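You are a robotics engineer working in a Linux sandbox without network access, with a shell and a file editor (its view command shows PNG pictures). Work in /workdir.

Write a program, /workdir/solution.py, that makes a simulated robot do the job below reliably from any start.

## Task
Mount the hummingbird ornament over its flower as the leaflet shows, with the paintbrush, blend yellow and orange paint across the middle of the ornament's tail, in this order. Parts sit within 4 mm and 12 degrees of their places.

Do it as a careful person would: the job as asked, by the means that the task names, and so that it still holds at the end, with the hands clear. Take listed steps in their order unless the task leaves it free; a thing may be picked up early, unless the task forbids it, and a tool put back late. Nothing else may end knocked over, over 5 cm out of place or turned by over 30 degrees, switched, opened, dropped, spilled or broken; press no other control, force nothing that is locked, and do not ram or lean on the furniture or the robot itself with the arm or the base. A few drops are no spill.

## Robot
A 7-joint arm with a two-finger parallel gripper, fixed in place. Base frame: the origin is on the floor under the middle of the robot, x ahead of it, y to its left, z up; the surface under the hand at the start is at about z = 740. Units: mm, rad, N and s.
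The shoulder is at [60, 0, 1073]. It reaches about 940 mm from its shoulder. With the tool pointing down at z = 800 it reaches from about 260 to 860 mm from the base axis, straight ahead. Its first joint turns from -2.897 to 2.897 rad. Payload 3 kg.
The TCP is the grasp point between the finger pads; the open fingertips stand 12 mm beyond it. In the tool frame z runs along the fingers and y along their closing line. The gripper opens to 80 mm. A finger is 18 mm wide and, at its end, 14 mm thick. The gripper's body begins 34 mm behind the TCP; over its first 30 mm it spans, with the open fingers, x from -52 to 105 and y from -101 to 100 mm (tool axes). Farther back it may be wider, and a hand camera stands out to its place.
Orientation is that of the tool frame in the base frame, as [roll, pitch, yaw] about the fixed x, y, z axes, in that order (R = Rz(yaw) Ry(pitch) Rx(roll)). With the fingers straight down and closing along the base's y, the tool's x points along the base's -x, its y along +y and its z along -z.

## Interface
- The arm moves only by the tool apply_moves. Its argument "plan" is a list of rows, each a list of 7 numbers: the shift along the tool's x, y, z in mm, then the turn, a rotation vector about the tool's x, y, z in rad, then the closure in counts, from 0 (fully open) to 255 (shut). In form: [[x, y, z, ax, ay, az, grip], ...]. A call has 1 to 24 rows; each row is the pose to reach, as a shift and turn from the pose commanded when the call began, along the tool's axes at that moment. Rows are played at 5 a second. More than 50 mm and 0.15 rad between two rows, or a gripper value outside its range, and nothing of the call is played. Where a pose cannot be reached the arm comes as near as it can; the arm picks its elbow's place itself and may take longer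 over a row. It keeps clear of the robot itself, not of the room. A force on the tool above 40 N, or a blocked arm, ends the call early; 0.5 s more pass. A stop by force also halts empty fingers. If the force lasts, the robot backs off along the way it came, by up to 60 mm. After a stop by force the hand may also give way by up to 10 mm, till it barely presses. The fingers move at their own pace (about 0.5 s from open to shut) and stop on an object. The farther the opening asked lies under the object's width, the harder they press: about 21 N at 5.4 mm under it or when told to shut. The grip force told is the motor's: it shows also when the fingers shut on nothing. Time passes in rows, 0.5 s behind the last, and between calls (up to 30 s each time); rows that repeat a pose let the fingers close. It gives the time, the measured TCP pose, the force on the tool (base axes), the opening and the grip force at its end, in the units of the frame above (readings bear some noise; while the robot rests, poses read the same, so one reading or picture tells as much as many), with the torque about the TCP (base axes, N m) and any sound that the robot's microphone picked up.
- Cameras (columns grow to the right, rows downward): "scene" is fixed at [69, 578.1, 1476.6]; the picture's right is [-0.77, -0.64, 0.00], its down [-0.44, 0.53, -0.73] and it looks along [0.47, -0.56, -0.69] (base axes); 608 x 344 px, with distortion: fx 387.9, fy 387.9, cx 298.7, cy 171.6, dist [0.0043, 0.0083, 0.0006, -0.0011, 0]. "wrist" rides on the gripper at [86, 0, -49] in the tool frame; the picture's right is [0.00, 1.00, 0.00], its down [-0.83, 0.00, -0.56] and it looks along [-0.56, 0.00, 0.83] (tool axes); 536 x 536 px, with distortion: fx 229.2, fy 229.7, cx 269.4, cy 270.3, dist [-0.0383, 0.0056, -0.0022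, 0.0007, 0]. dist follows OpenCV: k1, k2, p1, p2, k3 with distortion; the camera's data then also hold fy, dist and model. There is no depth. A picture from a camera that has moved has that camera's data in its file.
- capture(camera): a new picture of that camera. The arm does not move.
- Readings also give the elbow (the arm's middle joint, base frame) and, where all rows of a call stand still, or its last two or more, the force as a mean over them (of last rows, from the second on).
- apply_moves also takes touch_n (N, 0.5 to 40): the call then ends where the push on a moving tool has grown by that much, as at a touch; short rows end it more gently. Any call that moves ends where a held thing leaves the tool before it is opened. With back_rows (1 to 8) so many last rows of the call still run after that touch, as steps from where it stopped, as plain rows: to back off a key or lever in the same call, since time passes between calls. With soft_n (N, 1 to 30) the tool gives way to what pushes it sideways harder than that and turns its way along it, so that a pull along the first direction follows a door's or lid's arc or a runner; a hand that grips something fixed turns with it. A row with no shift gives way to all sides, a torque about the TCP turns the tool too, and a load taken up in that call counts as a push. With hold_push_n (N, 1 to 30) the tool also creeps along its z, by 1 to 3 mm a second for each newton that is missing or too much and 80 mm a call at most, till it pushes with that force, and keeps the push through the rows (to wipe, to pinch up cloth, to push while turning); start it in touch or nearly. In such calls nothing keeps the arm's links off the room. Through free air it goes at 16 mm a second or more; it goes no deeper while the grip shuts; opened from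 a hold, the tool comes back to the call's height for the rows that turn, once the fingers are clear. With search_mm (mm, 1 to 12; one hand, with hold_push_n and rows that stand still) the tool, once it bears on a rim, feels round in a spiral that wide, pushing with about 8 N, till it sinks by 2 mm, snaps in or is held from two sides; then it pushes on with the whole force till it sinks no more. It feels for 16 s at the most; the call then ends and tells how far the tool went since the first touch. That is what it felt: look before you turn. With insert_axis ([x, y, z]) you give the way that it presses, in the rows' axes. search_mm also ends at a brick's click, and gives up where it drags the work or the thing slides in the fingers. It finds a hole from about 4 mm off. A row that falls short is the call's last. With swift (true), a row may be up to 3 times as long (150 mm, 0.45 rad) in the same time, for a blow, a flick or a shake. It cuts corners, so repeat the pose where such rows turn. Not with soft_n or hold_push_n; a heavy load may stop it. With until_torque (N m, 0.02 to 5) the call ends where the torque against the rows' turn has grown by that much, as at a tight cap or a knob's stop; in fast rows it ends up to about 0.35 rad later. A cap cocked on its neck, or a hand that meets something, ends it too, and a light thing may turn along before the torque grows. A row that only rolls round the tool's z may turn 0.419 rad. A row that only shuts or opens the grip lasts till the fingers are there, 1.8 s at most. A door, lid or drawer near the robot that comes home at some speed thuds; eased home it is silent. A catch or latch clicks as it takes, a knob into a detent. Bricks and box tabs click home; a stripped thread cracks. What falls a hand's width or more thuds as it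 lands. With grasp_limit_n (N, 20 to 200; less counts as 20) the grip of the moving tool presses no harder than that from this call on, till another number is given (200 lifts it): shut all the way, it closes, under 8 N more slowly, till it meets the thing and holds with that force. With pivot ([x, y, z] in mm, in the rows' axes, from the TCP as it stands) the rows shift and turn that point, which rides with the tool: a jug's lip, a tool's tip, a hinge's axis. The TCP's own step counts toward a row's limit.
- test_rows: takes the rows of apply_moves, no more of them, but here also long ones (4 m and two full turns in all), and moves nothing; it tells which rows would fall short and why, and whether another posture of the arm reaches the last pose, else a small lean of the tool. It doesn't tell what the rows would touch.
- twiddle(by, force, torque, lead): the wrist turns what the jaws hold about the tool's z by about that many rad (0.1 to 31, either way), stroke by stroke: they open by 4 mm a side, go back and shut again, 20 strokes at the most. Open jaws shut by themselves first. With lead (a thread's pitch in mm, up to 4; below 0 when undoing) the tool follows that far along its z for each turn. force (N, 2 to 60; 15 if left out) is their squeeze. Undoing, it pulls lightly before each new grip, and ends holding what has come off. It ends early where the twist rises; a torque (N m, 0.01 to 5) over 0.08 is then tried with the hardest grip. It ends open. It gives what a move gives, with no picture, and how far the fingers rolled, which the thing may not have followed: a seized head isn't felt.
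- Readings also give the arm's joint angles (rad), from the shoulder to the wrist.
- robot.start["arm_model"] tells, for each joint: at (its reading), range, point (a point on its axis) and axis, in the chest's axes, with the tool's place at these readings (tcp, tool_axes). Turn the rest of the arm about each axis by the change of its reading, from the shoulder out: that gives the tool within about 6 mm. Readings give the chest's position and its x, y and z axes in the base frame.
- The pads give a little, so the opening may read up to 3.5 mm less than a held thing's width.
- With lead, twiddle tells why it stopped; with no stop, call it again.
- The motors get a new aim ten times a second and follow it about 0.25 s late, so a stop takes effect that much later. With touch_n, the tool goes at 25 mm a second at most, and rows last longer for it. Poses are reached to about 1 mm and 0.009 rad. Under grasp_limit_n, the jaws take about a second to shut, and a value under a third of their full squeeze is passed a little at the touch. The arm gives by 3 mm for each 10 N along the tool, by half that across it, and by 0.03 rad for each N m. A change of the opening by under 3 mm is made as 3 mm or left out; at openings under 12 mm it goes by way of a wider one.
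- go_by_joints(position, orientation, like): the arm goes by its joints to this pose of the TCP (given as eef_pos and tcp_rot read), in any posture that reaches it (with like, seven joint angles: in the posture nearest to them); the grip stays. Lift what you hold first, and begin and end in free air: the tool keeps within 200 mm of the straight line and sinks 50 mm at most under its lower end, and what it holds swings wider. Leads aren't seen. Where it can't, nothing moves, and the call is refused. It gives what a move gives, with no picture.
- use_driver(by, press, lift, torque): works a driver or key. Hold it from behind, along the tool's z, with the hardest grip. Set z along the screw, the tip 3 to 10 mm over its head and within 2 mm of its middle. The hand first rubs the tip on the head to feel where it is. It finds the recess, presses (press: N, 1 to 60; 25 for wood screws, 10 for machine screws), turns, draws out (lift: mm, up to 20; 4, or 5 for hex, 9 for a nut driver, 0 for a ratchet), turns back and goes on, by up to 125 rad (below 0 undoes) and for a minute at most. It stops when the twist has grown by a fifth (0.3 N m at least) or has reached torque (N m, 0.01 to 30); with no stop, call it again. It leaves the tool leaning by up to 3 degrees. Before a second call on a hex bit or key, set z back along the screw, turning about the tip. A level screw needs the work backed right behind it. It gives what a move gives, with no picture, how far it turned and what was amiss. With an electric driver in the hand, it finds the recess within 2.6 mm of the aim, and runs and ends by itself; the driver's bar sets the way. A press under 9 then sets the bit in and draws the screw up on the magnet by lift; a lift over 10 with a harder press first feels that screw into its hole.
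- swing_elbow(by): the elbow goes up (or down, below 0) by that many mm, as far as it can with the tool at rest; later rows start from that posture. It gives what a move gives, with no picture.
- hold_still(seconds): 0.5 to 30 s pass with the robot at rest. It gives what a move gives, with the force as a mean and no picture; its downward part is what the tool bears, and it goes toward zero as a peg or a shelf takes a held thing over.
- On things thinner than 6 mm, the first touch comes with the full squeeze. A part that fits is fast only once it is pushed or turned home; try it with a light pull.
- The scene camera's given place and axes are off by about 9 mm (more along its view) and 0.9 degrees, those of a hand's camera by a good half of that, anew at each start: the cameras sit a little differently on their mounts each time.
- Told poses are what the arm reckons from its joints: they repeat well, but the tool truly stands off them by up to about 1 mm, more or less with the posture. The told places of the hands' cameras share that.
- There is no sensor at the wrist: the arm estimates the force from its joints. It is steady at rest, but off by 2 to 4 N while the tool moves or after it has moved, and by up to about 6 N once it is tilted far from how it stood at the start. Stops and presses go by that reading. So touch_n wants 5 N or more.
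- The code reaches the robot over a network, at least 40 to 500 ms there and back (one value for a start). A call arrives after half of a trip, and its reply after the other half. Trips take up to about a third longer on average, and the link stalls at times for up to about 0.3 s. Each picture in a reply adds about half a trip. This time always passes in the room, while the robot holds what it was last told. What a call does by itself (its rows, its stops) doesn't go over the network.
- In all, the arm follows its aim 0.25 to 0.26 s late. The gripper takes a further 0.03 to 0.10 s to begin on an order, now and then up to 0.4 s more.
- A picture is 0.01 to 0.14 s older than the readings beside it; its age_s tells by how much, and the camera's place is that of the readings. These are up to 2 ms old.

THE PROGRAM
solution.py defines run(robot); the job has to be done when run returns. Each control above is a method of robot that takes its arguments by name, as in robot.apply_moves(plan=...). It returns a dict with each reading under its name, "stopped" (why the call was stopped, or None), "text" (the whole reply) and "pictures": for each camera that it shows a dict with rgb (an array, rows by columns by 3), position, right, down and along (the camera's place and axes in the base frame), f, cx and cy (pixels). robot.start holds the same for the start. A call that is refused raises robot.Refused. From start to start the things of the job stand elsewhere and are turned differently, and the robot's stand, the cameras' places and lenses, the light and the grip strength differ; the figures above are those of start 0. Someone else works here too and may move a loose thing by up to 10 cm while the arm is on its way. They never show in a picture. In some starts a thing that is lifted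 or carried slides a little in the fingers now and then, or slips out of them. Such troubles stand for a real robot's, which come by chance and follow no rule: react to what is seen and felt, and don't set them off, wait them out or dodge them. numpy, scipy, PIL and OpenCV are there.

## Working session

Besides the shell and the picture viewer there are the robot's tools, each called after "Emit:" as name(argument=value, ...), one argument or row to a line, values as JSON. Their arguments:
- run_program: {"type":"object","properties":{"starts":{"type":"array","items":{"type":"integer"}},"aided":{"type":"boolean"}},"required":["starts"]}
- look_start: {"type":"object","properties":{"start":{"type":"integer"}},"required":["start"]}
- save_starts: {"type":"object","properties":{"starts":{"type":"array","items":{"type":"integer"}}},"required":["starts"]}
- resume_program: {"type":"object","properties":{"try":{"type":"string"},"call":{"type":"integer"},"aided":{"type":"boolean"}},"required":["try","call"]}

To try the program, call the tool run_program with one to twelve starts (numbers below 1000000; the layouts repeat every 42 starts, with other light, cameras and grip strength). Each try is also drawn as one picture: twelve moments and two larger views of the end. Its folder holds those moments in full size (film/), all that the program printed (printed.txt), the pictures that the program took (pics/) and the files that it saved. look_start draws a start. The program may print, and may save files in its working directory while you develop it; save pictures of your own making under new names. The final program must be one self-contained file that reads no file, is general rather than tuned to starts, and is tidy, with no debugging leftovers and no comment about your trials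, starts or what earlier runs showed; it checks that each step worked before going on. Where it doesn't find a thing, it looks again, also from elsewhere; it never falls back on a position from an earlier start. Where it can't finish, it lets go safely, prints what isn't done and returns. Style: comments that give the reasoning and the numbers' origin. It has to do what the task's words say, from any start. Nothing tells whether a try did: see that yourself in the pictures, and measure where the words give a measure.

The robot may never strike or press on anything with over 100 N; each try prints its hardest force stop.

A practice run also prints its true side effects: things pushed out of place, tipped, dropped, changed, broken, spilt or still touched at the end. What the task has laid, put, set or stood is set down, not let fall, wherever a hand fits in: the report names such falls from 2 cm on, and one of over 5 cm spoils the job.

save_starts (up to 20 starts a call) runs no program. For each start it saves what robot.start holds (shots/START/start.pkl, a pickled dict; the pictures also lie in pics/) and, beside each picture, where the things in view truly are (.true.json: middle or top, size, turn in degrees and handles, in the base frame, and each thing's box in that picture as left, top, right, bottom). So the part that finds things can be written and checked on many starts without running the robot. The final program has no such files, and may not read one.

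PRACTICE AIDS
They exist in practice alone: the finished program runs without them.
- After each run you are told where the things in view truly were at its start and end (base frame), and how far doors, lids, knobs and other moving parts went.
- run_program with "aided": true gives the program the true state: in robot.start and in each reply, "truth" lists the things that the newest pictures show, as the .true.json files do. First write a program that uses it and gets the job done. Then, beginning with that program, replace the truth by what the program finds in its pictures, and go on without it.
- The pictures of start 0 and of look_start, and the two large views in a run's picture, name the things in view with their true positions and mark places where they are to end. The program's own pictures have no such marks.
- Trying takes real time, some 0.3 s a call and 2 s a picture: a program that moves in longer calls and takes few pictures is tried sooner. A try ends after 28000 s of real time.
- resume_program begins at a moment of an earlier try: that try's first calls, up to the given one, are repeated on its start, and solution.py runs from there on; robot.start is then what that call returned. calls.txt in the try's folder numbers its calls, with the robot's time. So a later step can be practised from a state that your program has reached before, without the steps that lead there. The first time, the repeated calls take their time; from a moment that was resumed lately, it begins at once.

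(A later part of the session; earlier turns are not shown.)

```bash
cd /workdir; ls; wc -l src/*; cat dev/z2.py; cat src/20_room.py
```

```text
build.sh
dev
pics
runs
shots
sol37.py
solution.py
src
src_bak27
src_bak28
src_bak29
src_bak30
src_bak33
src_bak36
src_bak37
start0
   192 src/10_geom.py
   120 src/20_room.py
   259 src/30_vision.py
   191 src/40_shapes.py
    51 src/45_stances.py
   223 src/50_colour.py
   166 src/55_held.py
    85 src/60_arm.py
   144 src/70_scene.py
   154 src/72_grasps.py
   371 src/75_job.py
   292 src/80_mount.py
   258 src/85_paint.py
    76 src/90_run.py
  2582 total
from off import *
import pickle
class FakeArm:
    pass
def job_for(poses,fixtures,table=None):
    j=Job.__new__(Job); j.arm=FakeArm(); j.arm.mount=mount_of('038_start2128'); j.arm.gap=20.
    j.scene=Scene(np.array([0,0,3000.])); j.scene.poses=dict(poses); j.scene.fixtures=fixtures; j.scene.table=table
    j.held=None; j.brush_home=None; j.failed_reaches=[]; j.moves=collections.Counter()
    return j
if __name__=='__main__':
    P=shift(328,95,740)@turn(-86*DEG*Z)
    j=job_for({'plinth':P},np.array([[0,0,3000.]]))
    for name in SEATS:
        use=j.mounting_use(name); gs=[g for g in grasps_of(SHAPES[name]) if g.cost<MOVING_ONLY]
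        costs=np.array([use(g)+g.cost for g in gs]); print(name,len(gs),(costs<10).sum(),np.sort(costs)[:4].round(2))
        if 'leaf' in name:
            pts=j.scene.cloud(name)
            for g in gs:
                T=j.seat_pose(name)@g.tool
                if T[2,2]>0.1: continue
                # room ignoring reach
                local=apply(inverse(T),pts); r=[min(box_distance(HAND_BOXES+finger_boxes(g.opening),apply(inverse(shift(z=e)@T),pts)),height_of(HAND_BOXES,shift(z=e)@T)) for e in (0,6,12)]
                if max(r)>2:
                    qs=[posture(shift(z=h)@T) for h in (0,40,74)]
                    print('  ',T[:3,2].round(2),T[:3,0].round(2),np.round(r,1),[None if q is None else q[0][[1,3,4,5,6]].round(2).tolist() for q in qs[::2]],round(use(g),1))
        j.scene.poses[name]=j.seat_pose(name)


# ---------------------------------------------------------------------------------------------
# Keeping clear. Things are clouds of surface points, the hand is a set of boxes in the tool
# frame (low and high corner, from its outline in the scene camera), the arm a few capsules.
# ---------------------------------------------------------------------------------------------

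HAND_BOXES = [[(-23, -102, -108), (23, 102, -34)],     # body
              [(-53, -17, -80), (-23, 17, -38)],       # block on its back
              [(23, -8, -95), (72, 8, -62)],           # camera stalk
              [(70, -15, -76), (106, 15, -44)],        # camera
              [(-46, -90, -150), (46, 100, -100)]]     # last link with its lug and cable
HAND_CAMERA, HAND_CAMERA_AXIS = (86, 0, -49), (-0.56, 0, 0.83)
CORNER_BITS = np.array([[i, j, k] for i in (0, 1) for j in (0, 1) for k in (0, 1)])


def finger_boxes(gap):
    boxes = []
    for low, high in [((-9, gap / 2, -8), (9, gap / 2 + 14, 12)),
                      ((-11, gap / 2 + 1, -34), (11, gap / 2 + 25, -8))]:
        boxes += [[low, high], [(low[0], -high[1], low[2]), (high[0], -low[1], high[2])]]
    return boxes


def box_distance(boxes, points):
    """Least distance of the points from the boxes; below zero where one is inside."""
    if not len(points):
        return 100.0
    boxes = np.asarray(boxes, float)
    out = np.maximum(boxes[:, None, 0] - points, points - boxes[:, None, 1])
    return (np.linalg.norm(np.maximum(out, 0), axis=2) + np.minimum(out.max(2), 0)).min()


def height_of(boxes, T):
    """Height of the boxes' lowest corner over the table."""
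    boxes = np.asarray(boxes, float)
    corners = boxes[:, :1] + CORNER_BITS * (boxes[:, 1:] - boxes[:, :1])
    return apply(T, corners)[..., 2].min() - TABLE


def capsule_distance(a, b, radius, points):
    distance = min(a[2], b[2]) - TABLE
    if len(points):
        share = np.clip((points - a) @ (b - a) / ((b - a) @ (b - a)), 0, 1)
        distance = min(distance, np.linalg.norm(points - a - share[:, None] * (b - a), axis=1).min())
    return distance - radius


def clearance(T, gap, points, load=None, table_under_fingers=True):
    """The least room around hand, arm and load; -inf where the pose is out of reach.

    load is the held thing's (shape, pose in the tool frame)."""
    found = posture(T)
    if found is None:
        return -math.inf
    _, elbow, wrist = found
    local = apply(inverse(T), points)
    local = local[(np.abs(local - (25, 0, -30)) < (140, 150, 170)).all(1)]
    fingers = finger_boxes(gap)
    room = [box_distance(HAND_BOXES + fingers, local),
            height_of(HAND_BOXES + (fingers if table_under_fingers else []), T)]
    if load is not None:
        shape, grip = load
        room += [box_distance(shape.boxes, apply(inverse(grip), local)),
                 apply(T @ grip, shape.corners)[:, 2].min() - TABLE]
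    hub = T[:3, 3] - WRIST_TO_TCP * T[:3, 2]
    # The forearm's shell passes the wrist on one side, up to 130 mm from its centre.
    aside = 72 * unit(np.cross(T[:3, 2], wrist - hub))
    high = points[points[:, 2] > min(hub[2], wrist[2]) - 170]
    for a, b, radius in [(hub + 60 * T[:3, 2], hub - 45 * T[:3, 2], 50),
                         (wrist - aside, wrist + aside, 58), (wrist, elbow, 70),
                         (wrist - aside, elbow, 55), (wrist + aside, elbow, 55)]:
        room.append(capsule_distance(a, b, radius, high))
    return min(room)


def joint_path(start, goal):
    """Tool poses along the straight way between two postures, a row's length apart."""
    poses, last = [], forward(start)
    for share in np.linspace(0, 1, 2 + int(40 * np.abs(goal - start).max())):
        T = forward(start + share * (goal - start))
        distance, angle = difference(last, T)
        if distance > 24 or angle > 0.09:
            poses.append(T)
            last = T
    return poses + [forward(goal)]


def raised(T, rise):
    """The pose so much higher: straight up or, with the arm stretched, swung up at the shoulder."""
    if posture(shift(z=rise) @ T) is not None:
        return shift(z=rise) @ T
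    axis = np.cross(T[:3, 3] - SHOULDER, Z)
    return pose(SHOULDER) @ turn(rise * axis / (axis @ axis)) @ pose(-SHOULDER) @ T


def find_route(start, goal, room):
    """Poses that lead from start to goal with room(pose) to spare all the way; None if none do.

    The way is up, across and down, as low as it may be. Where that is blocked, as by the
    leaflet, it goes by a pose drawn in towards the robot. The way up or down may be tight,
    if it has to be, and is then slower."""
    def ramp(T, height, wanted):
        top = raised(T, max(0.0, height - T[2, 3]))
        poses = line(T, top, 2 * wanted) if height > T[2, 3] else []
        least = min(room(T) - 2.5, wanted)
        return (top, poses) if room(top) >= 18 and all(room(P) >= least for P in poses) else (None, [])

    for wanted, drawn_in in itertools.product((9.5, 3.5), (False, True)):
        for height in (0, 830, 870, 910, 950, 1000, 1060):
            (a, up), (b, down) = ramp(start, height, wanted), ramp(goal, height, wanted)
            if a is None or b is None:
                continue
            stops = [posture(a)[0], posture(b)[0]]
            if drawn_in:
                stops[1:1] = [np.array([q[0], 0, 0, 2.0, 0, 1.14, q[6]]) for q in stops]
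            across = [T for p, q in zip(stops, stops[1:]) for T in joint_path(p, q)]
            if all(room(T) >= 18 for T in across):
                return up + across + down[-2::-1] + ([goal] if down else [])
    return None
```

```bash
cd /workdir; cat src/72_grasps.py; cat src/60_arm.py
```

```text
# ---------------------------------------------------------------------------------------------
# How each part may be held, and where it goes
# ---------------------------------------------------------------------------------------------

# tool: the tool's pose in the part's frame, once the fingers are shut.
Grasp = collections.namedtuple("Grasp", "tool width opening cost skew", defaults=[0.0])
MOVING_ONLY = 3.0   # grasps of this cost are not firm enough for mounting
APPROACH = 45.0     # the hand comes in, and leaves, along its fingers over this length
EMPTY = 1.2         # the opening reads less than this on nothing; a wing is 3 mm thick
GRIP_FORCE = 25.0   # more than the jaws give; asking for a limit makes them close gently


def entry(grasp):
    """The tool's pose in the part's frame before the fingers shut."""
    return grasp.tool @ shift(z=3) @ turn(grasp.skew * X) @ shift(z=-3)


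def grasps_at(shape, centre, closing, width, cost=0.0, depths=(0, 4), depth_cost=0.04):
    """All ways to pinch a shape at one spot: from all round the closing line, with the camera
    on either side, and with the spot some depths out from the TCP towards the fingertips."""
    found = []
    opening = max(width + 12, 18)
    fingers = finger_boxes(opening) + finger_boxes(width + 6)
    start = np.cross(closing, X if abs(unit(closing)[0]) < 0.7 else Y)
    for side, roll, depth in itertools.product((1, -1), range(0, 360, 10), depths):
        tool = frame(centre, start, side * np.asarray(closing)) @ turn(roll * DEG * Y) @ shift(z=-depth)
        points = apply(inverse(tool), shape.cloud)
        room = box_distance(fingers, points)
        if (box_distance(HAND_BOXES, points) > 3 and room > 0.5
                and all(box_distance(fingers[:4], points + back * Z) > 1 for back in (12, 24, 36))):
            extra = depth_cost * (depth - depths[0]) + 0.2 * max(0, 1.5 - room)
            found.append(Grasp(tool, width, opening, cost + extra))
    return found


def bird_grasps():
    """Best is a wing near its root, where it is broad and a push on the peg has little lever, and
    so that no finger hides the peg from the camera. Head, tail and peg serve to move the bird,
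    where it lies so that no wing can be had."""
    def normal(plate):
        return np.linalg.svd(plate - plate.mean(0))[2][2]

    tail = np.array(TAIL)[:, :3]
    found = (grasps_at(BIRD, (20, 0, 31), Y, 19, MOVING_ONLY, (3, 6))
             + grasps_at(BIRD, tail.mean(0), normal(tail), 3, MOVING_ONLY, (2, 7))
             + grasps_at(BIRD, tail.mean(0), Y, 21, MOVING_ONLY + 0.5, (2, 7))
             + [g for d in (X, Y) for g in grasps_at(BIRD, 7 * Z, d, 5, MOVING_ONLY, (4, 8))])
    for wing, out in itertools.product(np.array([RIGHT_WING, LEFT_WING])[..., :3], (0.35, 0.55)):
        spot = (1 - out) * wing[[1, 6]].mean(0) + out * wing[[3, 4, 5]].mean(0)
        for grasp in grasps_at(BIRD, spot, normal(wing), 3, (out - 0.35) / 2, (0, 4, 9)):
            sight = np.linspace(HAND_CAMERA, inverse(grasp.tool)[:3, 3], 50)
            found.append(grasp._replace(cost=grasp.cost + (box_distance(finger_boxes(3), sight) < 2)))
    return found


def brush_grasps():
    """For painting it is held near its middle, with the bristles in the camera's view. Only the
    handle's line of contact with the pads keeps it from pivoting, so that should be long.
    Leaning away from the camera, it needs less tilt of the hand, and has room to pivot."""
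    found, along = [], np.linspace(-15, 15, 61)[:, None] * X
    for x, lean, depth, side in itertools.product((10, 22, -2, -14, 34, 46, 56, 64, -30, -46, -62, -76),
                                                  (0, 10, 15, 20, 30, -15, -30), range(3, 13), (math.pi, 0)):
        tool = shift(x) @ turn((math.pi - lean * DEG) * Y) @ turn(side * Z) @ shift(z=-depth)
        contact = apply(inverse(tool), along + x * X)
        length = 0.5 * np.sum((np.abs(contact[:, 0]) < 9) & (contact[:, 2] < 11))
        off_view = angle_between(apply(inverse(tool), BRUSH_TIP) - HAND_CAMERA, HAND_CAMERA_AXIS)
        firm = side and lean >= 0 and -14 <= x <= 22 and length > 8 and off_view < 42 * DEG
        if firm or (depth in (4, 7, 9, 10, 11) and lean % 15 == 0):
            width = np.interp(x, (-89, 10, 52), (5, 10, 8.4))
            cost = abs(x - 10) / 80 + (19 - length) / 20 + 0.04 * depth + abs(lean - 25) / 35
            cost += 0 if firm else MOVING_ONLY
            found += [Grasp(turn(roll * DEG * X) @ tool, width, width + 9, cost + abs(roll) / 25)
                      for roll in (0, -6, 6, -12, 12)]
    return found


@functools.cache
def grasps_of(shape):
    """Post and stem are held as low as leaves their top in the camera's view. The greater depths
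    are for parts that lie on the table. The widths are the openings read when holding each part."""
    level = [np.array([math.cos(a), math.sin(a), 0]) for a in np.arange(8) * math.pi / 8]
    if shape is POST:
        return [g for d in (X, Y) for z, cost in [(68, 0), (78, 0.2)]
                for g in grasps_at(shape, z * Z, d, 14, cost, (0, 7, 10, 13))]
    if shape is STEM:
        return [g for d in (X, Y) for z, cost in [(46, 0), (56, 0.2), (22, 0), (12, 0.2)]
                for g in grasps_at(shape, z * Z, d, 8, cost, (0, 9.5, 13, 17))]
    if shape is LEAF:
        # Along the leaf, one finger stands over the blade, which then cannot droop. A leaf on its
        # edge is taken by the faces with the hole.
        return (grasps_at(shape, 8 * Z, Y, 16, 0.1, (5.5, 7.5, 9.5, 12), 0.15)
                + grasps_at(shape, 9 * Z, X, 16, 0, (8, 9.5, 11), 0.15)
                + grasps_at(shape, 5 * Z, Y, 16, MOVING_ONLY, (7, 10, 13))
                + grasps_at(shape, 6.5 * Z, Z, 13, MOVING_ONLY, (7, 10, 13)))
    if shape is FLOWER:
        return ([g for d in level[1::2] for g in grasps_at(shape, 27 * Z, d, 42, 0, (0, 3, 6))]
                + [g for d in level for g in grasps_at(shape, 6 * Z, d, 20, 0.5, (6, 9))])
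    return bird_grasps() if shape is BIRD else brush_grasps()


@functools.cache
def makeshift_grasps_of(shape):
    """Grasps for tight places: on the flower's rim wherever its petals point, and on wing or tail
    coming in askew, so that the closing fingers turn the bird straight."""
    if shape is FLOWER:
        return [g for a in np.arange(0, 180, 7.5) * DEG
                for g in grasps_at(shape, 27 * Z, (math.cos(a), math.sin(a), 0), 44, MOVING_ONLY, (3, 9))]
    found = []
    for grasp, angle in itertools.product(grasps_of(shape), (-24, -12, 12, 24)):
        if grasp.width == 3:
            skewed = grasp._replace(opening=24, skew=angle * DEG,
                                    cost=MOVING_ONLY + grasp.cost + abs(angle) / 20)
            points, hand = apply(inverse(entry(skewed)), shape.cloud), HAND_BOXES + finger_boxes(24)
            if all(box_distance(hand, points + back * Z) > 1 for back in (0, 15, 30)):
                found.append(skewed)
    return found


def fits_over_table(T, grasp):
    return T[2, 2] < 0.1 and height_of(HAND_BOXES, T) > 4 and height_of(finger_boxes(grasp.opening), T) > 0.7


def pose_cost(T, grasp, points, margin=2.0):
    """The cost of gripping or letting go at this tool pose; inf if the hand cannot."""
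    if not fits_over_table(T, grasp) or posture(shift(z=60) @ T) is None:
        return math.inf
    least, worst = math.inf, 0.0
    for back in (0, 15, 30, APPROACH):
        there = T @ shift(z=-back)
        room = clearance(there, grasp.opening, points, table_under_fingers=False)
        if room < margin + 2 * (back == APPROACH):
            return math.inf
        least, worst = min(least, room), max(worst, strain(there))
    return worst + 0.5 * angle_between(T[:3, 2], -Z) ** 2 + 0.06 * max(0.0, 7 - least)


# holder: what it goes into or onto. place: its seat in the holder's frame, as the leaflet shows.
# travel: how far it slides from the first contact to the seat. turns: what leaves it the same.
Seat = collections.namedtuple("Seat", "holder place travel turns")
HOLE_DEPTH, FLOWER_SOCKET, POST_SOCKET = 16.0, 12.0, 17.5
QUARTERS = [turn(k * 90 * DEG * Z) for k in range(4)]
SEATS = {
    "post": Seat("plinth", shift(*POST_HOLE, PLINTH_TOP - HOLE_DEPTH), HOLE_DEPTH, QUARTERS),
    "stem": Seat("plinth", shift(*STEM_HOLE, PLINTH_TOP - HOLE_DEPTH), HOLE_DEPTH,
                 QUARTERS + [T @ end_over_end(STEM_LENGTH) for T in QUARTERS]),
    "lower leaf": Seat("stem", shift(z=HOLE_DEPTH), STEM_LENGTH - HOLE_DEPTH, [np.eye(4)]),
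    "upper leaf": Seat("stem", shift(z=HOLE_DEPTH + LEAF_HEIGHT) @ turn(-90 * DEG * Z),
                       STEM_LENGTH - HOLE_DEPTH - LEAF_HEIGHT, [np.eye(4)]),
    "flower": Seat("stem", shift(z=STEM_LENGTH - FLOWER_SOCKET), FLOWER_SOCKET,
                   [turn(k * 45 * DEG * Z) for k in range(8)]),
    "bird": Seat("post", shift(z=POST_LENGTH - POST_SOCKET), POST_SOCKET, [np.eye(4)]),
}


# ---------------------------------------------------------------------------------------------
# The arm
# ---------------------------------------------------------------------------------------------

class Arm:
    """Moves are given as poses in the base frame and sent as rows from the measured pose."""

    def __init__(self, robot):
        self.robot = robot
        self.reading = robot.start
        self.closure = 0
        self.mount_samples = []
        self.mount = Mount(inverse(self.pose) @ told_camera(robot.start["pictures"]["wrist"]))

    @property
    def pose(self):
        return pose(self.reading["eef_pos"], Rotation.from_euler("xyz", self.reading["tcp_rot"]).as_matrix())

    @property
    def gap(self):
        return float(self.reading["finger_gap"])

    @property
    def force(self):
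        return np.array(self.reading["contact_force"], float)

    def play(self, poses, origin=None, **options):
        """Plays the poses, one a row. False if a touch, a force or the arm's reach ended it.

        origin is the present pose where a picture has told it better than the readings do."""
        for first in range(0, len(poses), 24):
            here = inverse(self.pose if origin is None else origin if first == 0 else poses[first - 1])
            rows = [[*map(float, (here @ T)[:3, 3]), *map(float, rotvec(here @ T)), self.closure]
                    for T in poses[first:first + 24]]
            self.reading = self.robot.apply_moves(plan=rows, **options)
            if self.reading["stopped"] or "out of reach" in self.reading["text"]:
                return False
        return True

    def slide(self, goal, step=20.0, origin=None, **options):
        return self.play(line(self.pose if origin is None else origin, goal, step), origin, **options)

    def set_gap(self, gap, **options):
        self.closure = int(round(255 * (1 - min(max(gap, 0), 80) / 80)))
        self.play([self.pose], **options)

    def wait(self):
        self.reading = self.robot.hold_still(seconds=1.0)

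    def go(self, goal, room):
        route = find_route(self.pose, goal, room)
        if route is None:
            raise Setback("no free way for the arm")
        if not self.play(route):
            raise Setback("the arm was stopped on its way")
        self.keep_elbow_up(room)

    def keep_elbow_up(self, room):
        """The arm's own choice of elbow drifts; bring it back to the posture planned with."""
        found = posture(self.pose)
        if found is not None and math.dist(found[1], self.reading["elbow"]) > 70 and room(self.pose) > 15:
            try:
                self.reading = self.robot.go_by_joints(
                    position=self.reading["eef_pos"], orientation=self.reading["tcp_rot"],
                    like=found[0].tolist())
            except self.robot.Refused:
                pass

    def look(self):
        picture = self.robot.capture(camera="wrist")["pictures"]["wrist"]
        if not self.mount.calibrated:
            # eef_pos is noisy by some tenths of a mm, so the told mount is averaged.
            self.mount_samples.append(inverse(self.pose) @ told_camera(picture))
            samples = np.array(self.mount_samples)
            self.mount.told = pose(samples[:, :3, 3].mean(0),
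                                   Rotation.from_matrix(samples[:, :3, :3]).mean().as_matrix())
        return View(picture, self.mount, self.gap)

    def aimed_at(self, target, distance, azimuth, tilt):
        """The tool pose whose camera sees the target along a line tilted towards the azimuth."""
        T = turn(azimuth * Z) @ turn((math.acos(self.mount.told[2, 2]) - tilt) * Y) @ DOWN
        T[:3, 3] = np.asarray(target) - apply(T @ self.mount.told, (0, 0, distance))
        return T
```

```bash
cd /workdir; cat src/75_job.py
```

```text
# ---------------------------------------------------------------------------------------------
# Looking for things
# ---------------------------------------------------------------------------------------------

class Finder:
    def __init__(self, robot):
        self.arm = Arm(robot)
        fixed = told_camera(robot.start["pictures"]["scene"])
        self.scene = Scene(fixed[:3, 3])
        # The hand may start beside the table, but the fixed camera is aimed at the work.
        self.work_azimuth = heading(apply(fixed, (TABLE - fixed[2, 3]) / fixed[2, 2] * Z) - SHOULDER)
        self.survey_offsets = itertools.cycle(np.array([0, 10, -5, 5, -10]) * DEG)
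        self.held = self.grasp = self.grip = None       # grip: the held thing's pose in the tool frame
        self.lost_at = {}
        self.failed_reaches = []    # tool poses from which the last takings came to nothing
        self.searches, self.moves = collections.Counter(), collections.Counter()

    def room(self):
        points, gap = self.scene.cloud(), self.arm.gap
        load = (SHAPES[self.held], self.grip) if self.held else None
        return lambda T: clearance(T, gap, points, load)

    def go(self, T):
        self.arm.go(T, self.room())

    def load(self, view):
        return [(SHAPES[self.held], view.tool @ self.grip)] if self.held else []

    def look(self):
        view = self.arm.look()
        if view.mount.calibrated:
            self.scene.watch(view, self.load(view))
        return view

    def look_aside(self, view):
        """Blanks the held thing out of a view that is to be searched for others."""
        for shape, T in self.load(view):
            view.unhidden()[cv2.dilate(view.silhouette(shape.pieces, T), np.ones((9, 9), np.uint8)) > 0] = 0
        return view

    def look_at(self, target, distance=170, tilt=10, side=0, drawback=lambda eye: 0.0):
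        """A picture from as near to the given distance and angles (degrees) as the arm gets.
        drawback gives a further cost for the camera's place."""
        outward, options = heading(target - SHOULDER), []
        for a, t, extra in itertools.product(range(-180, 180, 15), range(0, 80, 10), (0, 40, 90, 160)):
            T = self.arm.aimed_at(target, distance + extra, outward + a * DEG, t * DEG)
            options.append((abs(wrap((a - side) * DEG)) + abs(t - tilt) / 40 + extra / 80 + strain(T)
                            + drawback((T @ self.arm.mount.told)[:3, 3]), T))
        room = self.room()
        for _, T in sorted(options, key=by_cost):
            if strain(T) < 10 and room(T) > 22 and find_route(self.arm.pose, T, room):
                self.go(T)
                return self.look_aside(self.look())
        raise Setback("no place to look from")

    def overview(self):
        """Pictures of the whole table from high above all things, each time from other places."""
        offset = next(self.survey_offsets)
        azimuth = self.work_azimuth + offset
        first = apply(shift(SHOULDER[0], 0, TABLE) @ turn(azimuth * Z), 470 * X)
        self.go(self.arm.aimed_at(first, 480, azimuth, 10 * DEG))
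        views, visited = [self.look_aside(self.arm.look())], [first]
        while True:
            targets = [target for target in survey_targets(Evidence(views), offset)
                       if np.linalg.norm(visited - target[0], axis=1).min() > 60]
            if not targets:
                return views
            place, azimuth, tilt = min(targets, key=lambda t: np.linalg.norm(t[0] - visited[-1]))
            visited.append(place)
            T = self.arm.aimed_at(place, 420, azimuth, tilt)
            if self.room()(T) > 30:
                self.go(T)
                views.append(self.look_aside(self.arm.look()))

    def get_bearings(self):
        """Charts the table, calibrates the hand camera on the plinth, and charts it again."""
        scene, views = self.scene, self.overview()
        scene.chart(views)
        for name in ("leaflet", "plinth"):
            if name not in scene.poses:
                raise Setback(f"the {name} is not to be seen")
        scene.add_wall()
        close = [self.look_at(scene.middle("plinth") + 10 * Z, *angles) for angles in [
            (220, 20, -60), (150, 10, -90), (150, 45, 0), (150, 10, 90), (160, 40, 60)]]
        T = scene.poses["plinth"]
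        wide = [view for view in views
                if sample(view.unhidden(), view.project(apply(T, PLINTH.corners))).min() > 0.9]
        error, T, support = calibrate(wide + close, PLINTH, T)
        if support < 0.7:
            raise Setback("the hand camera could not be calibrated")
        self.arm.mount.error, self.arm.mount.calibrated = error, True
        scene.chart(views + close)
        scene.note("plinth", T)

    def find(self, name):
        """Gets a thing's pose from close pictures: at its last place, then all over the table."""
        near = self.scene.middle(name) if name in self.scene.poses else self.lost_at.pop(name, None)
        for _ in range(3):
            if near is not None and self.find_near(name, near):
                return
            views = self.overview()
            if self.held is None:
                self.scene.chart(views)     # a thing that is not where the chart has it misleads
            T, quality = self.scene.seek(name, views)
            near = apply(T, SHAPES[name].middle) if quality > GOOD - 0.15 else None
        raise Setback(f"the {name} is not to be found")

    def find_near(self, name, near):
        """Height and tilt have to be triangulated, so up to three pictures are taken from well
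        apart. A repeated search looks from other sides."""
        scene, shape, views, length = self.scene, SHAPES[name], [], np.zeros(3)
        offset = (0, 25, -25, 50, -50)[self.searches[name] % 5]
        self.searches[name] += 1

        def too_close(eye):
            """From 1 where the eye adds nothing, to 0 where it adds 35 degrees of parallax."""
            sights = np.array([view.camera[:3, 3] for view in views] + [eye]) - near
            sights -= np.outer(sights @ length, length)
            return max(0.0, 1 - max(angle_between(sights[-1], sight) for sight in sights) / (35 * DEG))

        for tilt, side in [(15, 0), (40, 60), (40, -60)]:
            views.append(self.look_at(near, 175, tilt, side + offset, lambda eye: 5 * too_close(eye)))
            T, quality = self.refit(name, views)
            # A leaf on its back looks much like one the right way up, so both are tried.
            if quality < 0.8 or shape is LEAF:
                T, quality = max((T, quality), scene.seek(name, views, near, 200), key=by_quality)
            if quality > GOOD:
                near = apply(T, shape.middle)
                length = T[:3, 0] * (shape is BRUSH)    # a step along the brush shows nothing new
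                measured = name in ALWAYS_FLAT or too_close(views[-1].camera[:3, 3]) < 0.3
                if len(views) == 3 or (quality > 0.8 and measured):
                    scene.note(name, T)
                    if shape is POST:
                        self.orient_post(views)
                    return True
        return False

    def orient_post(self, views):
        """The post's outline is the same both ways round. So one of its ends is looked at: the
        socket in its top is darker than the wood round it by a factor of 1.8 or more."""
        T = self.scene.poses["post"]
        unseen = unit(T[:3, 3] - SHOULDER) - Z      # an end that faces this way is the harder to see
        ends = sorted([T, T @ end_over_end(POST_LENGTH)], key=lambda E: E[:3, 2] @ unseen)
        for k in range(5):
            for view, (E, other) in itertools.product(views, (ends, ends[::-1])):
                inside = apply(E, border(1.5, 1.5, POST_LENGTH))
                around = apply(E, border(4.8, 4.8, POST_LENGTH))
                if (unit(view.camera[:3, 3] - inside[0]) @ E[:3, 2] > 0.55
                        and in_sight(view, inside, self.scene.known("post")).all()):
                    hole, wood = (sample(chroma(view)[2].copy(), view.project(p)) for p in (inside, around))
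                    has_socket = np.median(wood) - np.percentile(hole, 20) > math.log(1.4)
                    self.scene.poses["post"] = E if has_socket else other
                    return
            E = ends[k % 2]
            side = wrap(heading(-E[:3, 2]) - heading(E[:3, 3] - SHOULDER)) / DEG
            tilt = min(angle_between(E[:3, 2], Z) / DEG, 55 + 5 * k)
            views = [self.look_at(apply(E, POST_LENGTH * Z), 150, tilt, side)]
        raise Setback("the ends of the post cannot be seen")

    def refit(self, name, views):
        """Refines a known pose; one view cannot tell height and tilt, so it leaves them. So do
        several if the thing stands upright, unless they show that it is otherwise."""
        T = self.scene.poses.get(name)
        if T is None:
            return None, 0.0
        evidence = Evidence(views, self.scene.known(name))
        slid = settle(evidence, SHAPES[name], T, FLAT, views)
        if len(views) == 1 or name in ALWAYS_FLAT:
            return slid
        free = settle(evidence, SHAPES[name], T, FREE, views)
        stands = name not in ("bird", "brush") and upright(T) and slid[1] > free[1] - 0.04
        return slid if stands else free


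# ---------------------------------------------------------------------------------------------
# Taking and putting down. A use is a function that gives the cost of a grasp for the step that
# follows the taking; inf where that grasp will not do.
# ---------------------------------------------------------------------------------------------

class Handler(Finder):
    def fetch(self, name, use):
        """Takes a thing in a way that suits the use. Where it lies so that no such grasp is to be
        had, it is first put down nearer, or nearer to upright."""
        for _ in range(5):
            self.find(name)
            options = self.grasp_options(name)
            best, choice = 10, None
            for cost, grasp in options:
                if cost < best and (total := cost + use(grasp)) < best:
                    best, choice = total, grasp
            if choice is not None:
                return self.take(name, choice)
            if options:
                self.move(name, options, use)
            else:
                self.make_room(name)
        raise Setback(f"the {name} cannot be held as it has to be")

    def grasp_options(self, name, *ignored):
        """The grasps that can be had of a thing as it lies, (cost, grasp), the cheapest first."""
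        T, shape, points = self.scene.poses[name], SHAPES[name], self.scene.cloud(name, *ignored)
        options = [(grasp.cost + pose_cost(T @ entry(grasp), grasp, points), grasp)
                   for grasp in grasps_of(shape) + makeshift_grasps_of(shape)]
        return sorted(((cost + self.distrust(T @ entry(grasp)), grasp)
                       for cost, grasp in options if cost < math.inf), key=by_cost)

    def distrust(self, T):
        """A cost for reaching in much as before, where that has failed."""
        gaps = [difference(T, failed) for failed in self.failed_reaches]
        return 0.4 * sum(distance < 10 and angle < 20 * DEG for distance, angle in gaps)

    def move(self, name, options, use):
        grasp, T = self.plan_resting(name, options, use)
        self.take(name, grasp)
        self.put_down(T)

    def make_room(self, name):
        """Moves away another of the loose parts, if that is what keeps the hand from a thing."""
        for other in SEATS:
            loose = other in self.scene.poses and other not in self.scene.mounted
            if loose and other != name and self.grasp_options(name, other):
                self.find(other)
                return self.move(other, self.grasp_options(other), lambda grasp: 0.0)
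        raise Setback(f"the hand cannot get at the {name}")

    def free_places(self, name, count=3):
        """Clear places on the table where the arm is nimble, the nearest to the plinth first."""
        scene = self.scene
        places = grid(range(-700, 701, 25), range(-700, 701, 25), TABLE)
        radius = np.linalg.norm((places - SHOULDER)[:, :2], axis=1)
        keep = (np.abs(radius - 520) < 140) & scene.on_table(places, 110) & (np.abs(np.arctan2(
            places[:, 1], places[:, 0])) < 110 * DEG)
        places, radius = places[keep], radius[keep]
        room = KDTree(scene.cloud(name)[:, :2]).query(places[:, :2])[0] - SHAPES[name].radius
        costs = (np.linalg.norm(places - scene.poses["plinth"][:3, 3], axis=1) / 5 + np.abs(radius - 520) / 3
                 - np.minimum(room, 110) + 1000 * (room < 20))
        chosen = []
        for _ in range(count):
            chosen.append(places[costs.argmin()])
            costs[np.linalg.norm(places - chosen[-1], axis=1) < 100] = math.inf
        return chosen

    def plan_resting(self, name, options, use):
        """Picks one of the options (cost, grasp), and a pose on the table to put the thing in.
        Best is one from which it can be taken for the use; else it should end nearer upright."""
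        shape, points, places = SHAPES[name], self.scene.cloud(name), self.free_places(name)
        useful = ([grasp for grasp in grasps_of(shape) if grasp.cost < 1 and use(grasp) < 10]
                  or [grasp for grasp in grasps_of(shape) if grasp.cost >= 1 and use(grasp) < 10])
        # Only upright does a thing surely stay as it is put; the flower may rest on any petal.
        plans, insistence = [], 1 + 5 * (self.moves[name] + (shape is FLOWER))
        self.moves[name] += 1
        for stance in stances_of(shape):
            holds = list(itertools.islice((option for option in options
                                           if fits_over_table(stance.pose @ option[1].tool, option[1])), 12))
            if holds:
                onward = [grasp for grasp in useful if fits_over_table(stance.rest @ grasp.tool, grasp)]
                lean = 1 - stance.rest[2, 2]
                cost = 0.3 * stance.fall + (min(insistence * lean, 5.5) if onward else 6 + 10 * lean)
                foreseen = onward[::1 + len(onward) // 12] if stance.fall < 0.1 else []
                plans.append((cost, stance.pose, holds, foreseen))
        best, choice = math.inf, None
        for least, start, holds, onward in sorted(plans, key=by_cost):
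            for place, yaw in itertools.product(places, YAWS[::3]):
                if least + holds[0][0] + 0.8 >= best:
                    break
                T = shift(*place[:2]) @ yaw @ start
                cost, grasp = min(((least + cost + pose_cost(T @ grasp.tool, grasp, points), grasp)
                                   for cost, grasp in holds), key=by_cost)
                if onward and cost < best:
                    cost += min([5] + [pose_cost(T @ other.tool, other, points) for other in onward])
                if cost < best:
                    best, choice = cost, (grasp, T)
        if choice is None:
            raise Setback(f"no way to move the {name}")
        return choice

    def take(self, name, grasp):
        self.close_on(name, grasp)
        self.lift(20)

    def close_on(self, name, grasp):
        arm, scene = self.arm, self.scene
        planned = scene.poses[name]
        self.failed_reaches.append(planned @ entry(grasp))
        arm.set_gap(grasp.opening)
        self.go(planned @ entry(grasp) @ shift(z=-APPROACH))
        view = self.look()
        T, quality = self.refit(name, [view])
        distance, angle = difference(T, planned)
        if quality < GOOD - 0.1 or distance > 8 or angle > 12 * DEG:
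            raise Setback(f"the {name} is not where it was")
        scene.note(name, T)
        goal = scene.poses[name] @ entry(grasp)
        way = through(view.tool, [(goal @ shift(z=-30), 8), (goal @ shift(z=-4), 3), (goal, 1)])
        arm.play(way, view.tool, touch_n=8)
        if difference(arm.pose, goal)[0] > 3:
            arm.slide(arm.pose @ shift(z=-30))
            raise Setback(f"the fingers met something on their way to the {name}")
        # Closing centres the part between the pads and lines it up with them; the rest of the
        # arm's error stays in the grip.
        error = inverse(goal) @ arm.look().tool
        arm.set_gap(0, grasp_limit_n=GRIP_FORCE)
        self.grip = inverse(grasp.tool @ shift(error[0, 3], 0, error[2, 3]) @ turn(rotvec(error)[1] * Y))
        self.held, self.grasp = name, grasp
        del scene.poses[name]
        if not max(grasp.width - 5, EMPTY) < arm.gap < grasp.width + 3.5:
            self.let_go()
            raise Setback(f"the fingers did not close on the {name}")
        self.failed_reaches.clear()

    def lift(self, guided):
        """Straight up: slowly over the length that a seat may guide it, then till it is clear."""
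        start, room = self.arm.pose, self.room()
        top = next((h for h in range(guided + 20, 100, 10) if room(shift(z=h) @ start) > 10), guided + 20)
        if not self.arm.play(through(start, [(shift(z=guided) @ start, 3), (shift(z=top) @ start, 8)])):
            raise Setback(f"the {self.held} did not come up")

    def check_grip(self, view):
        """Sees how the held thing sits in the fingers now."""
        if self.arm.gap < EMPTY:
            raise Setback(f"the {self.held} has slipped out")
        kind = {"brush": HeldBrush, "post": HeldRod, "stem": HeldRod}.get(self.held, HeldPart)
        grip, quality = kind(view, SHAPES[self.held], self.grip, self.scene.known()).fit()
        if quality < kind.least_quality:
            raise Regrip(f"the {self.held} is not as it should be in the fingers")
        self.grip = grip

    def put_down(self, T):
        """Lowers the held thing into a pose till it touches, and lets go."""
        arm = self.arm
        self.go(shift(z=30) @ T @ inverse(self.grip))
        view = self.look()
        try:
            self.check_grip(view)
        except Regrip:
            pass        # however it sits, the touch ends the way down
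        goal = T @ inverse(self.grip)
        if height_of(HAND_BOXES, goal) < 2:
            goal = shift(z=-30) @ view.tool
        # The way ends 3 mm low, or where the fingertips would meet the table.
        low = shift(z=-min(3.0, height_of(finger_boxes(self.grasp.opening), goal) - 0.5)) @ goal
        arm.play(through(view.tool, [(shift(z=12) @ low, 4), (low, 1)]), view.tool, touch_n=5.5)
        self.let_go()

    def lay_aside(self, use):
        name = self.held
        self.put_down(self.plan_resting(name, [(0.0, self.present_grasp())], use)[1])

    def present_grasp(self):
        return self.grasp._replace(tool=inverse(self.grip))

    def let_go(self):
        """Opens the fingers and draws the hand back along them."""
        arm = self.arm
        self.scene.note(self.held, arm.pose @ self.grip)
        self.held = None
        arm.set_gap(self.grasp.opening)
        start = arm.pose
        arm.play(through(start, [(start @ shift(z=-20), 4), (start @ shift(z=-APPROACH), 9)]), touch_n=12)

    def take_stock(self):
        """After a setback: if the fingers are empty, the thing lies somewhere below them."""
        self.arm.wait()
        if self.held and self.arm.gap < EMPTY:
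            self.lost_at[self.held] = np.r_[(self.arm.pose @ self.grip)[:2, 3], TABLE]
            self.held = None
        room, here = self.room(), self.arm.pose
        if room(here) < 18:     # routes need that much; the better way out is up or back along the fingers
            self.arm.slide(max([raised(here, 25), here @ shift(z=-25)], key=room), 4, touch_n=10)
```

```bash
cd /workdir; cat src/10_geom.py; cat src/90_run.py
```

```text
"""Mounts the hummingbird ornament over its flower and blends yellow and orange across its tail.

The leaflet's order is post, stem, two leaves, flower, bird; the painting follows. The hand camera
does all the measuring: it is calibrated on the plinth, and the things' poses come from fitting
their shapes to its pictures. Each step is checked by eye or by feel, and one that fails is taken
again from a new look.

Lengths are in mm, angles in rad, and a pose is a 4 x 4 matrix in the base frame.
"""

import collections
import functools
import itertools
import math
import operator

import cv2
import numpy as np
from scipy.spatial import ConvexHull, KDTree
from scipy.spatial.transform import Rotation

DEG = math.pi / 180
TABLE = 740.0       # the height of the table top, from the robot's description
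X, Y, Z = np.eye(3)
# Options are tuples that begin with their cost; findings are pairs of a result and its quality.
by_cost, by_quality = operator.itemgetter(0), operator.itemgetter(1)


class Setback(Exception):
    """A step did not work out; the caller may look again and retry."""


class Regrip(Setback):
    """The held thing has to be put down and taken anew."""


# ---------------------------------------------------------------------------------------------
# Geometry
# ---------------------------------------------------------------------------------------------

def unit(v):
    v = np.asarray(v, float)
    return v / np.maximum(np.linalg.norm(v, axis=-1, keepdims=True), 1e-12)


def pose(p=(0, 0, 0), rotation=None):
    T = np.eye(4)
    T[:3, 3] = p
    if rotation is not None:
        T[:3, :3] = rotation
    return T


def shift(x=0.0, y=0.0, z=0.0):
    return pose((x, y, z))


def turn(vector):
    return pose(rotation=cv2.Rodrigues(np.asarray(vector, float))[0])


def inverse(T):
    """Not by transposing, with which rounding errors would grow in poses that are often refined."""
    return np.linalg.inv(T)


def apply(T, points):
    return np.asarray(points, float) @ T[:3, :3].T + T[:3, 3]


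def rotvec(T):
    return Rotation.from_matrix(T[:3, :3]).as_rotvec()


def difference(A, B):
    """Distance and angle between two poses."""
    return np.linalg.norm(A[:3, 3] - B[:3, 3]), np.linalg.norm(rotvec(inverse(A) @ B))


def between(A, B, share):
    T = A @ turn(share * rotvec(inverse(A) @ B))
    T[:3, 3] = A[:3, 3] + share * (B[:3, 3] - A[:3, 3])
    return T


def line(A, B, step, turn_step=0.1):
    """Poses from A (left out) to B, at most a step apart."""
    distance, angle = difference(A, B)
    n = max(1, math.ceil(distance / step), math.ceil(angle / turn_step))
    return [between(A, B, k / n) for k in range(1, n + 1)]


def through(start, stops):
    """Poses from the start through stops (pose, step on the way there)."""
    return [T for A, (B, step) in zip([start] + [stop[0] for stop in stops], stops) for T in line(A, B, step)]


def heading(v):
    return math.atan2(v[1], v[0])


def angle_between(a, b):
    return math.atan2(np.linalg.norm(np.cross(a, b)), np.dot(a, b))


def wrap(angle):
    return (angle + math.pi) % (2 * math.pi) - math.pi


def frame(p, z_axis, y_axis):
    """The pose at p with this z axis and a y axis as near as possible to the given one."""
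    z = unit(z_axis)
    x = unit(np.cross(y_axis, z))
    return pose(p, np.c_[x, np.cross(z, x), z])


def rolled(T, y_axis):
    """A pose turned about its x, till its y is as near as possible to the given axis."""
    return frame(T[:3, 3], T[:3, 0], y_axis) @ turn(-90 * DEG * Y)


# Fingers straight down, camera on the side of the base's -x.
DOWN = pose(rotation=np.diag([-1.0, 1.0, -1.0]))


# ---------------------------------------------------------------------------------------------
# Kinematics. The link lengths are those of robot.start["arm_model"], turned back to zero
# readings. The third joint is held at zero, which is the elbow-up posture.
# ---------------------------------------------------------------------------------------------

SHOULDER = np.array([60.0, 0.0, 1073.0])
UPPER, FORE, ELBOW_OFFSET, WRIST_OFFSET, WRIST_TO_TCP = 316.0, 384.0, 82.5, 88.0, 207.0
# Inside the joints' ranges, and clear of the stretched elbow (0.467) and straight wrist (0).
JOINT_LOW = np.array([-2.6, -1.0, -1.0, 0.55, -2.4, 0.22, -3.55])
JOINT_HIGH = np.array([2.6, 1.65, 1.0, 2.92, 2.4, 3.0, 1.98])
# Work is planned within those limits; corrections and routes may pass them by this much.
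JOINT_SLACK = np.array([0.1, 0.1, 0.1, 0.05, 0.1, 0.1, 0.08])


def forward(q):
    T = pose(SHOULDER) @ turn(q[0] * Z) @ turn(q[1] * Y) @ turn(q[2] * Z)
    T = T @ shift(ELBOW_OFFSET, 0, UPPER) @ turn(q[3] * Y) @ shift(-ELBOW_OFFSET, 0, FORE)
    T = T @ turn(q[4] * Z) @ turn(q[5] * Y) @ shift(-WRIST_OFFSET, 0, WRIST_TO_TCP)
    return T @ turn(q[6] * Z)


def posture(T):
    """Joint angles, elbow and wrist centre for a tool pose; None if it is out of reach.

    The wrist centre stands off the tool's axis towards the forearm, and the forearm's
    direction follows from the wrist centre, so the two are iterated."""
    upper, fore = math.hypot(UPPER, ELBOW_OFFSET), math.hypot(FORE, ELBOW_OFFSET)
    upper_kink, fore_kink = math.atan2(ELBOW_OFFSET, UPPER), math.atan2(ELBOW_OFFSET, FORE)
    z = T[:3, 2]
    hub = T[:3, 3] - WRIST_TO_TCP * z - SHOULDER
    side = -unit(hub - (hub @ z) * z)
    for _ in range(20):
        wrist = hub + WRIST_OFFSET * side
        reach, q1 = np.linalg.norm(wrist), heading(wrist)
        cosine = (reach ** 2 - upper ** 2 - fore ** 2) / (2 * upper * fore)
        bend = math.acos(max(-1.0, min(1.0, cosine)))
        lean = (math.acos(wrist[2] / reach)
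                - math.atan2(fore * math.sin(bend), upper + fore * math.cos(bend)))
        q2, q4 = lean - upper_kink, bend + upper_kink + fore_kink
        out = np.array([math.cos(q1), math.sin(q1), 0.0])
        forearm = math.sin(q2 + q4) * out + math.cos(q2 + q4) * Z
        change = -unit(forearm - (forearm @ z) * z) - side
        if change @ change < 1e-8:
            break
        side = unit(side + 0.8 * change)
    else:
        return None
    across = np.array([-out[1], out[0], 0.0])
    q5 = math.atan2(z @ across, z @ (math.cos(q2 + q4) * out - math.sin(q2 + q4) * Z))
    q6 = math.acos(max(-1.0, min(1.0, forearm @ z)))
    middle = (JOINT_LOW[6] + JOINT_HIGH[6]) / 2
    q7 = middle + wrap(math.atan2(-side @ T[:3, 1], side @ T[:3, 0]) - middle)
    q = np.array([q1, q2, 0.0, q4, q5, q6, q7])
    if (q < JOINT_LOW - JOINT_SLACK).any() or (q > JOINT_HIGH + JOINT_SLACK).any():
        return None
    return q, SHOULDER + upper * (math.sin(lean) * out + math.cos(lean) * Z), SHOULDER + wrist


def strain(T):
    """Grows from zero as a pose nears a joint's end, the stretched elbow or a straight wrist."""
    found = posture(T)
    if found is None:
        return math.inf
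    q = found[0]
    margin = np.minimum(q - JOINT_LOW, JOINT_HIGH - q)
    return float(np.sum(np.maximum(0, 1 - margin / 0.35) ** 2) + 0.2 * max(0.0, abs(q[4]) - 0.8)
                 + 10 * (margin < 0).any())


# ---------------------------------------------------------------------------------------------
# The job
# ---------------------------------------------------------------------------------------------

PATIENCE = 10       # setbacks that one step may have


class Job(Painter):
    def wanting(self):
        """What is still to be done, in its order, as {description: step}."""
        steps = {} if self.arm.mount.calibrated else {"find the things": self.get_bearings}
        for name in SEATS:
            if name not in self.scene.mounted:
                steps[f"mount the {name}"] = functools.partial(self.mount, name)
        for colour in STROKES:
            if colour not in self.painted:
                steps[f"paint the tail {colour}"] = functools.partial(self.paint, colour)
        if self.brush_home is not None:
            steps["put the brush back"] = self.put_brush_back
        steps["check the ornament"] = self.inspect
        return steps

    def inspect(self):
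        self.confirm_all()
        self.stand_clear()

    def stand_clear(self):
        self.look_at(self.scene.middle("plinth"), 380, 20)

    def work(self):
        """Takes the steps till the last has succeeded (True) or one has failed too often."""
        setbacks = collections.Counter()
        while max(setbacks.values(), default=0) < PATIENCE:
            description, step = next(iter(self.wanting().items()))
            trouble = self.attempt(step)
            if trouble is not None:
                print(f"Could not {description}: {trouble}.")
                setbacks[description] += 1
                self.attempt(self.take_stock)
            elif step == self.inspect:
                return True
        return False

    @staticmethod
    def attempt(step):
        """Returns what went wrong, if anything. Nothing may end the program with a part in hand."""
        try:
            step()
        except Exception as trouble:
            return trouble
        return None

    def set_down_anyhow(self):
        """Over a free place, if the arm gets there, and down till something is felt."""
        self.attempt(lambda: self.go(pose(self.free_places(self.held)[0] + 200 * Z, self.arm.pose[:3, :3])))
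        self.arm.slide(shift(z=TABLE - self.arm.pose[2, 3]) @ self.arm.pose, 3, touch_n=6)
        self.let_go()

    def give_up(self):
        """Puts down what is held, in the best way that works, and takes the hand away."""
        for way in [self.put_brush_back] * (self.held == "brush") + [
                lambda: self.lay_aside(lambda grasp: 0.0), self.set_down_anyhow]:
            if self.held is not None:
                self.attempt(way)
        self.attempt(self.stand_clear)


def run(robot):
    job = Job(robot)
    if job.work():
        print("The ornament is mounted and its tail painted.")
    else:
        job.give_up()
        print("Not done:", "; ".join(job.wanting()))
```

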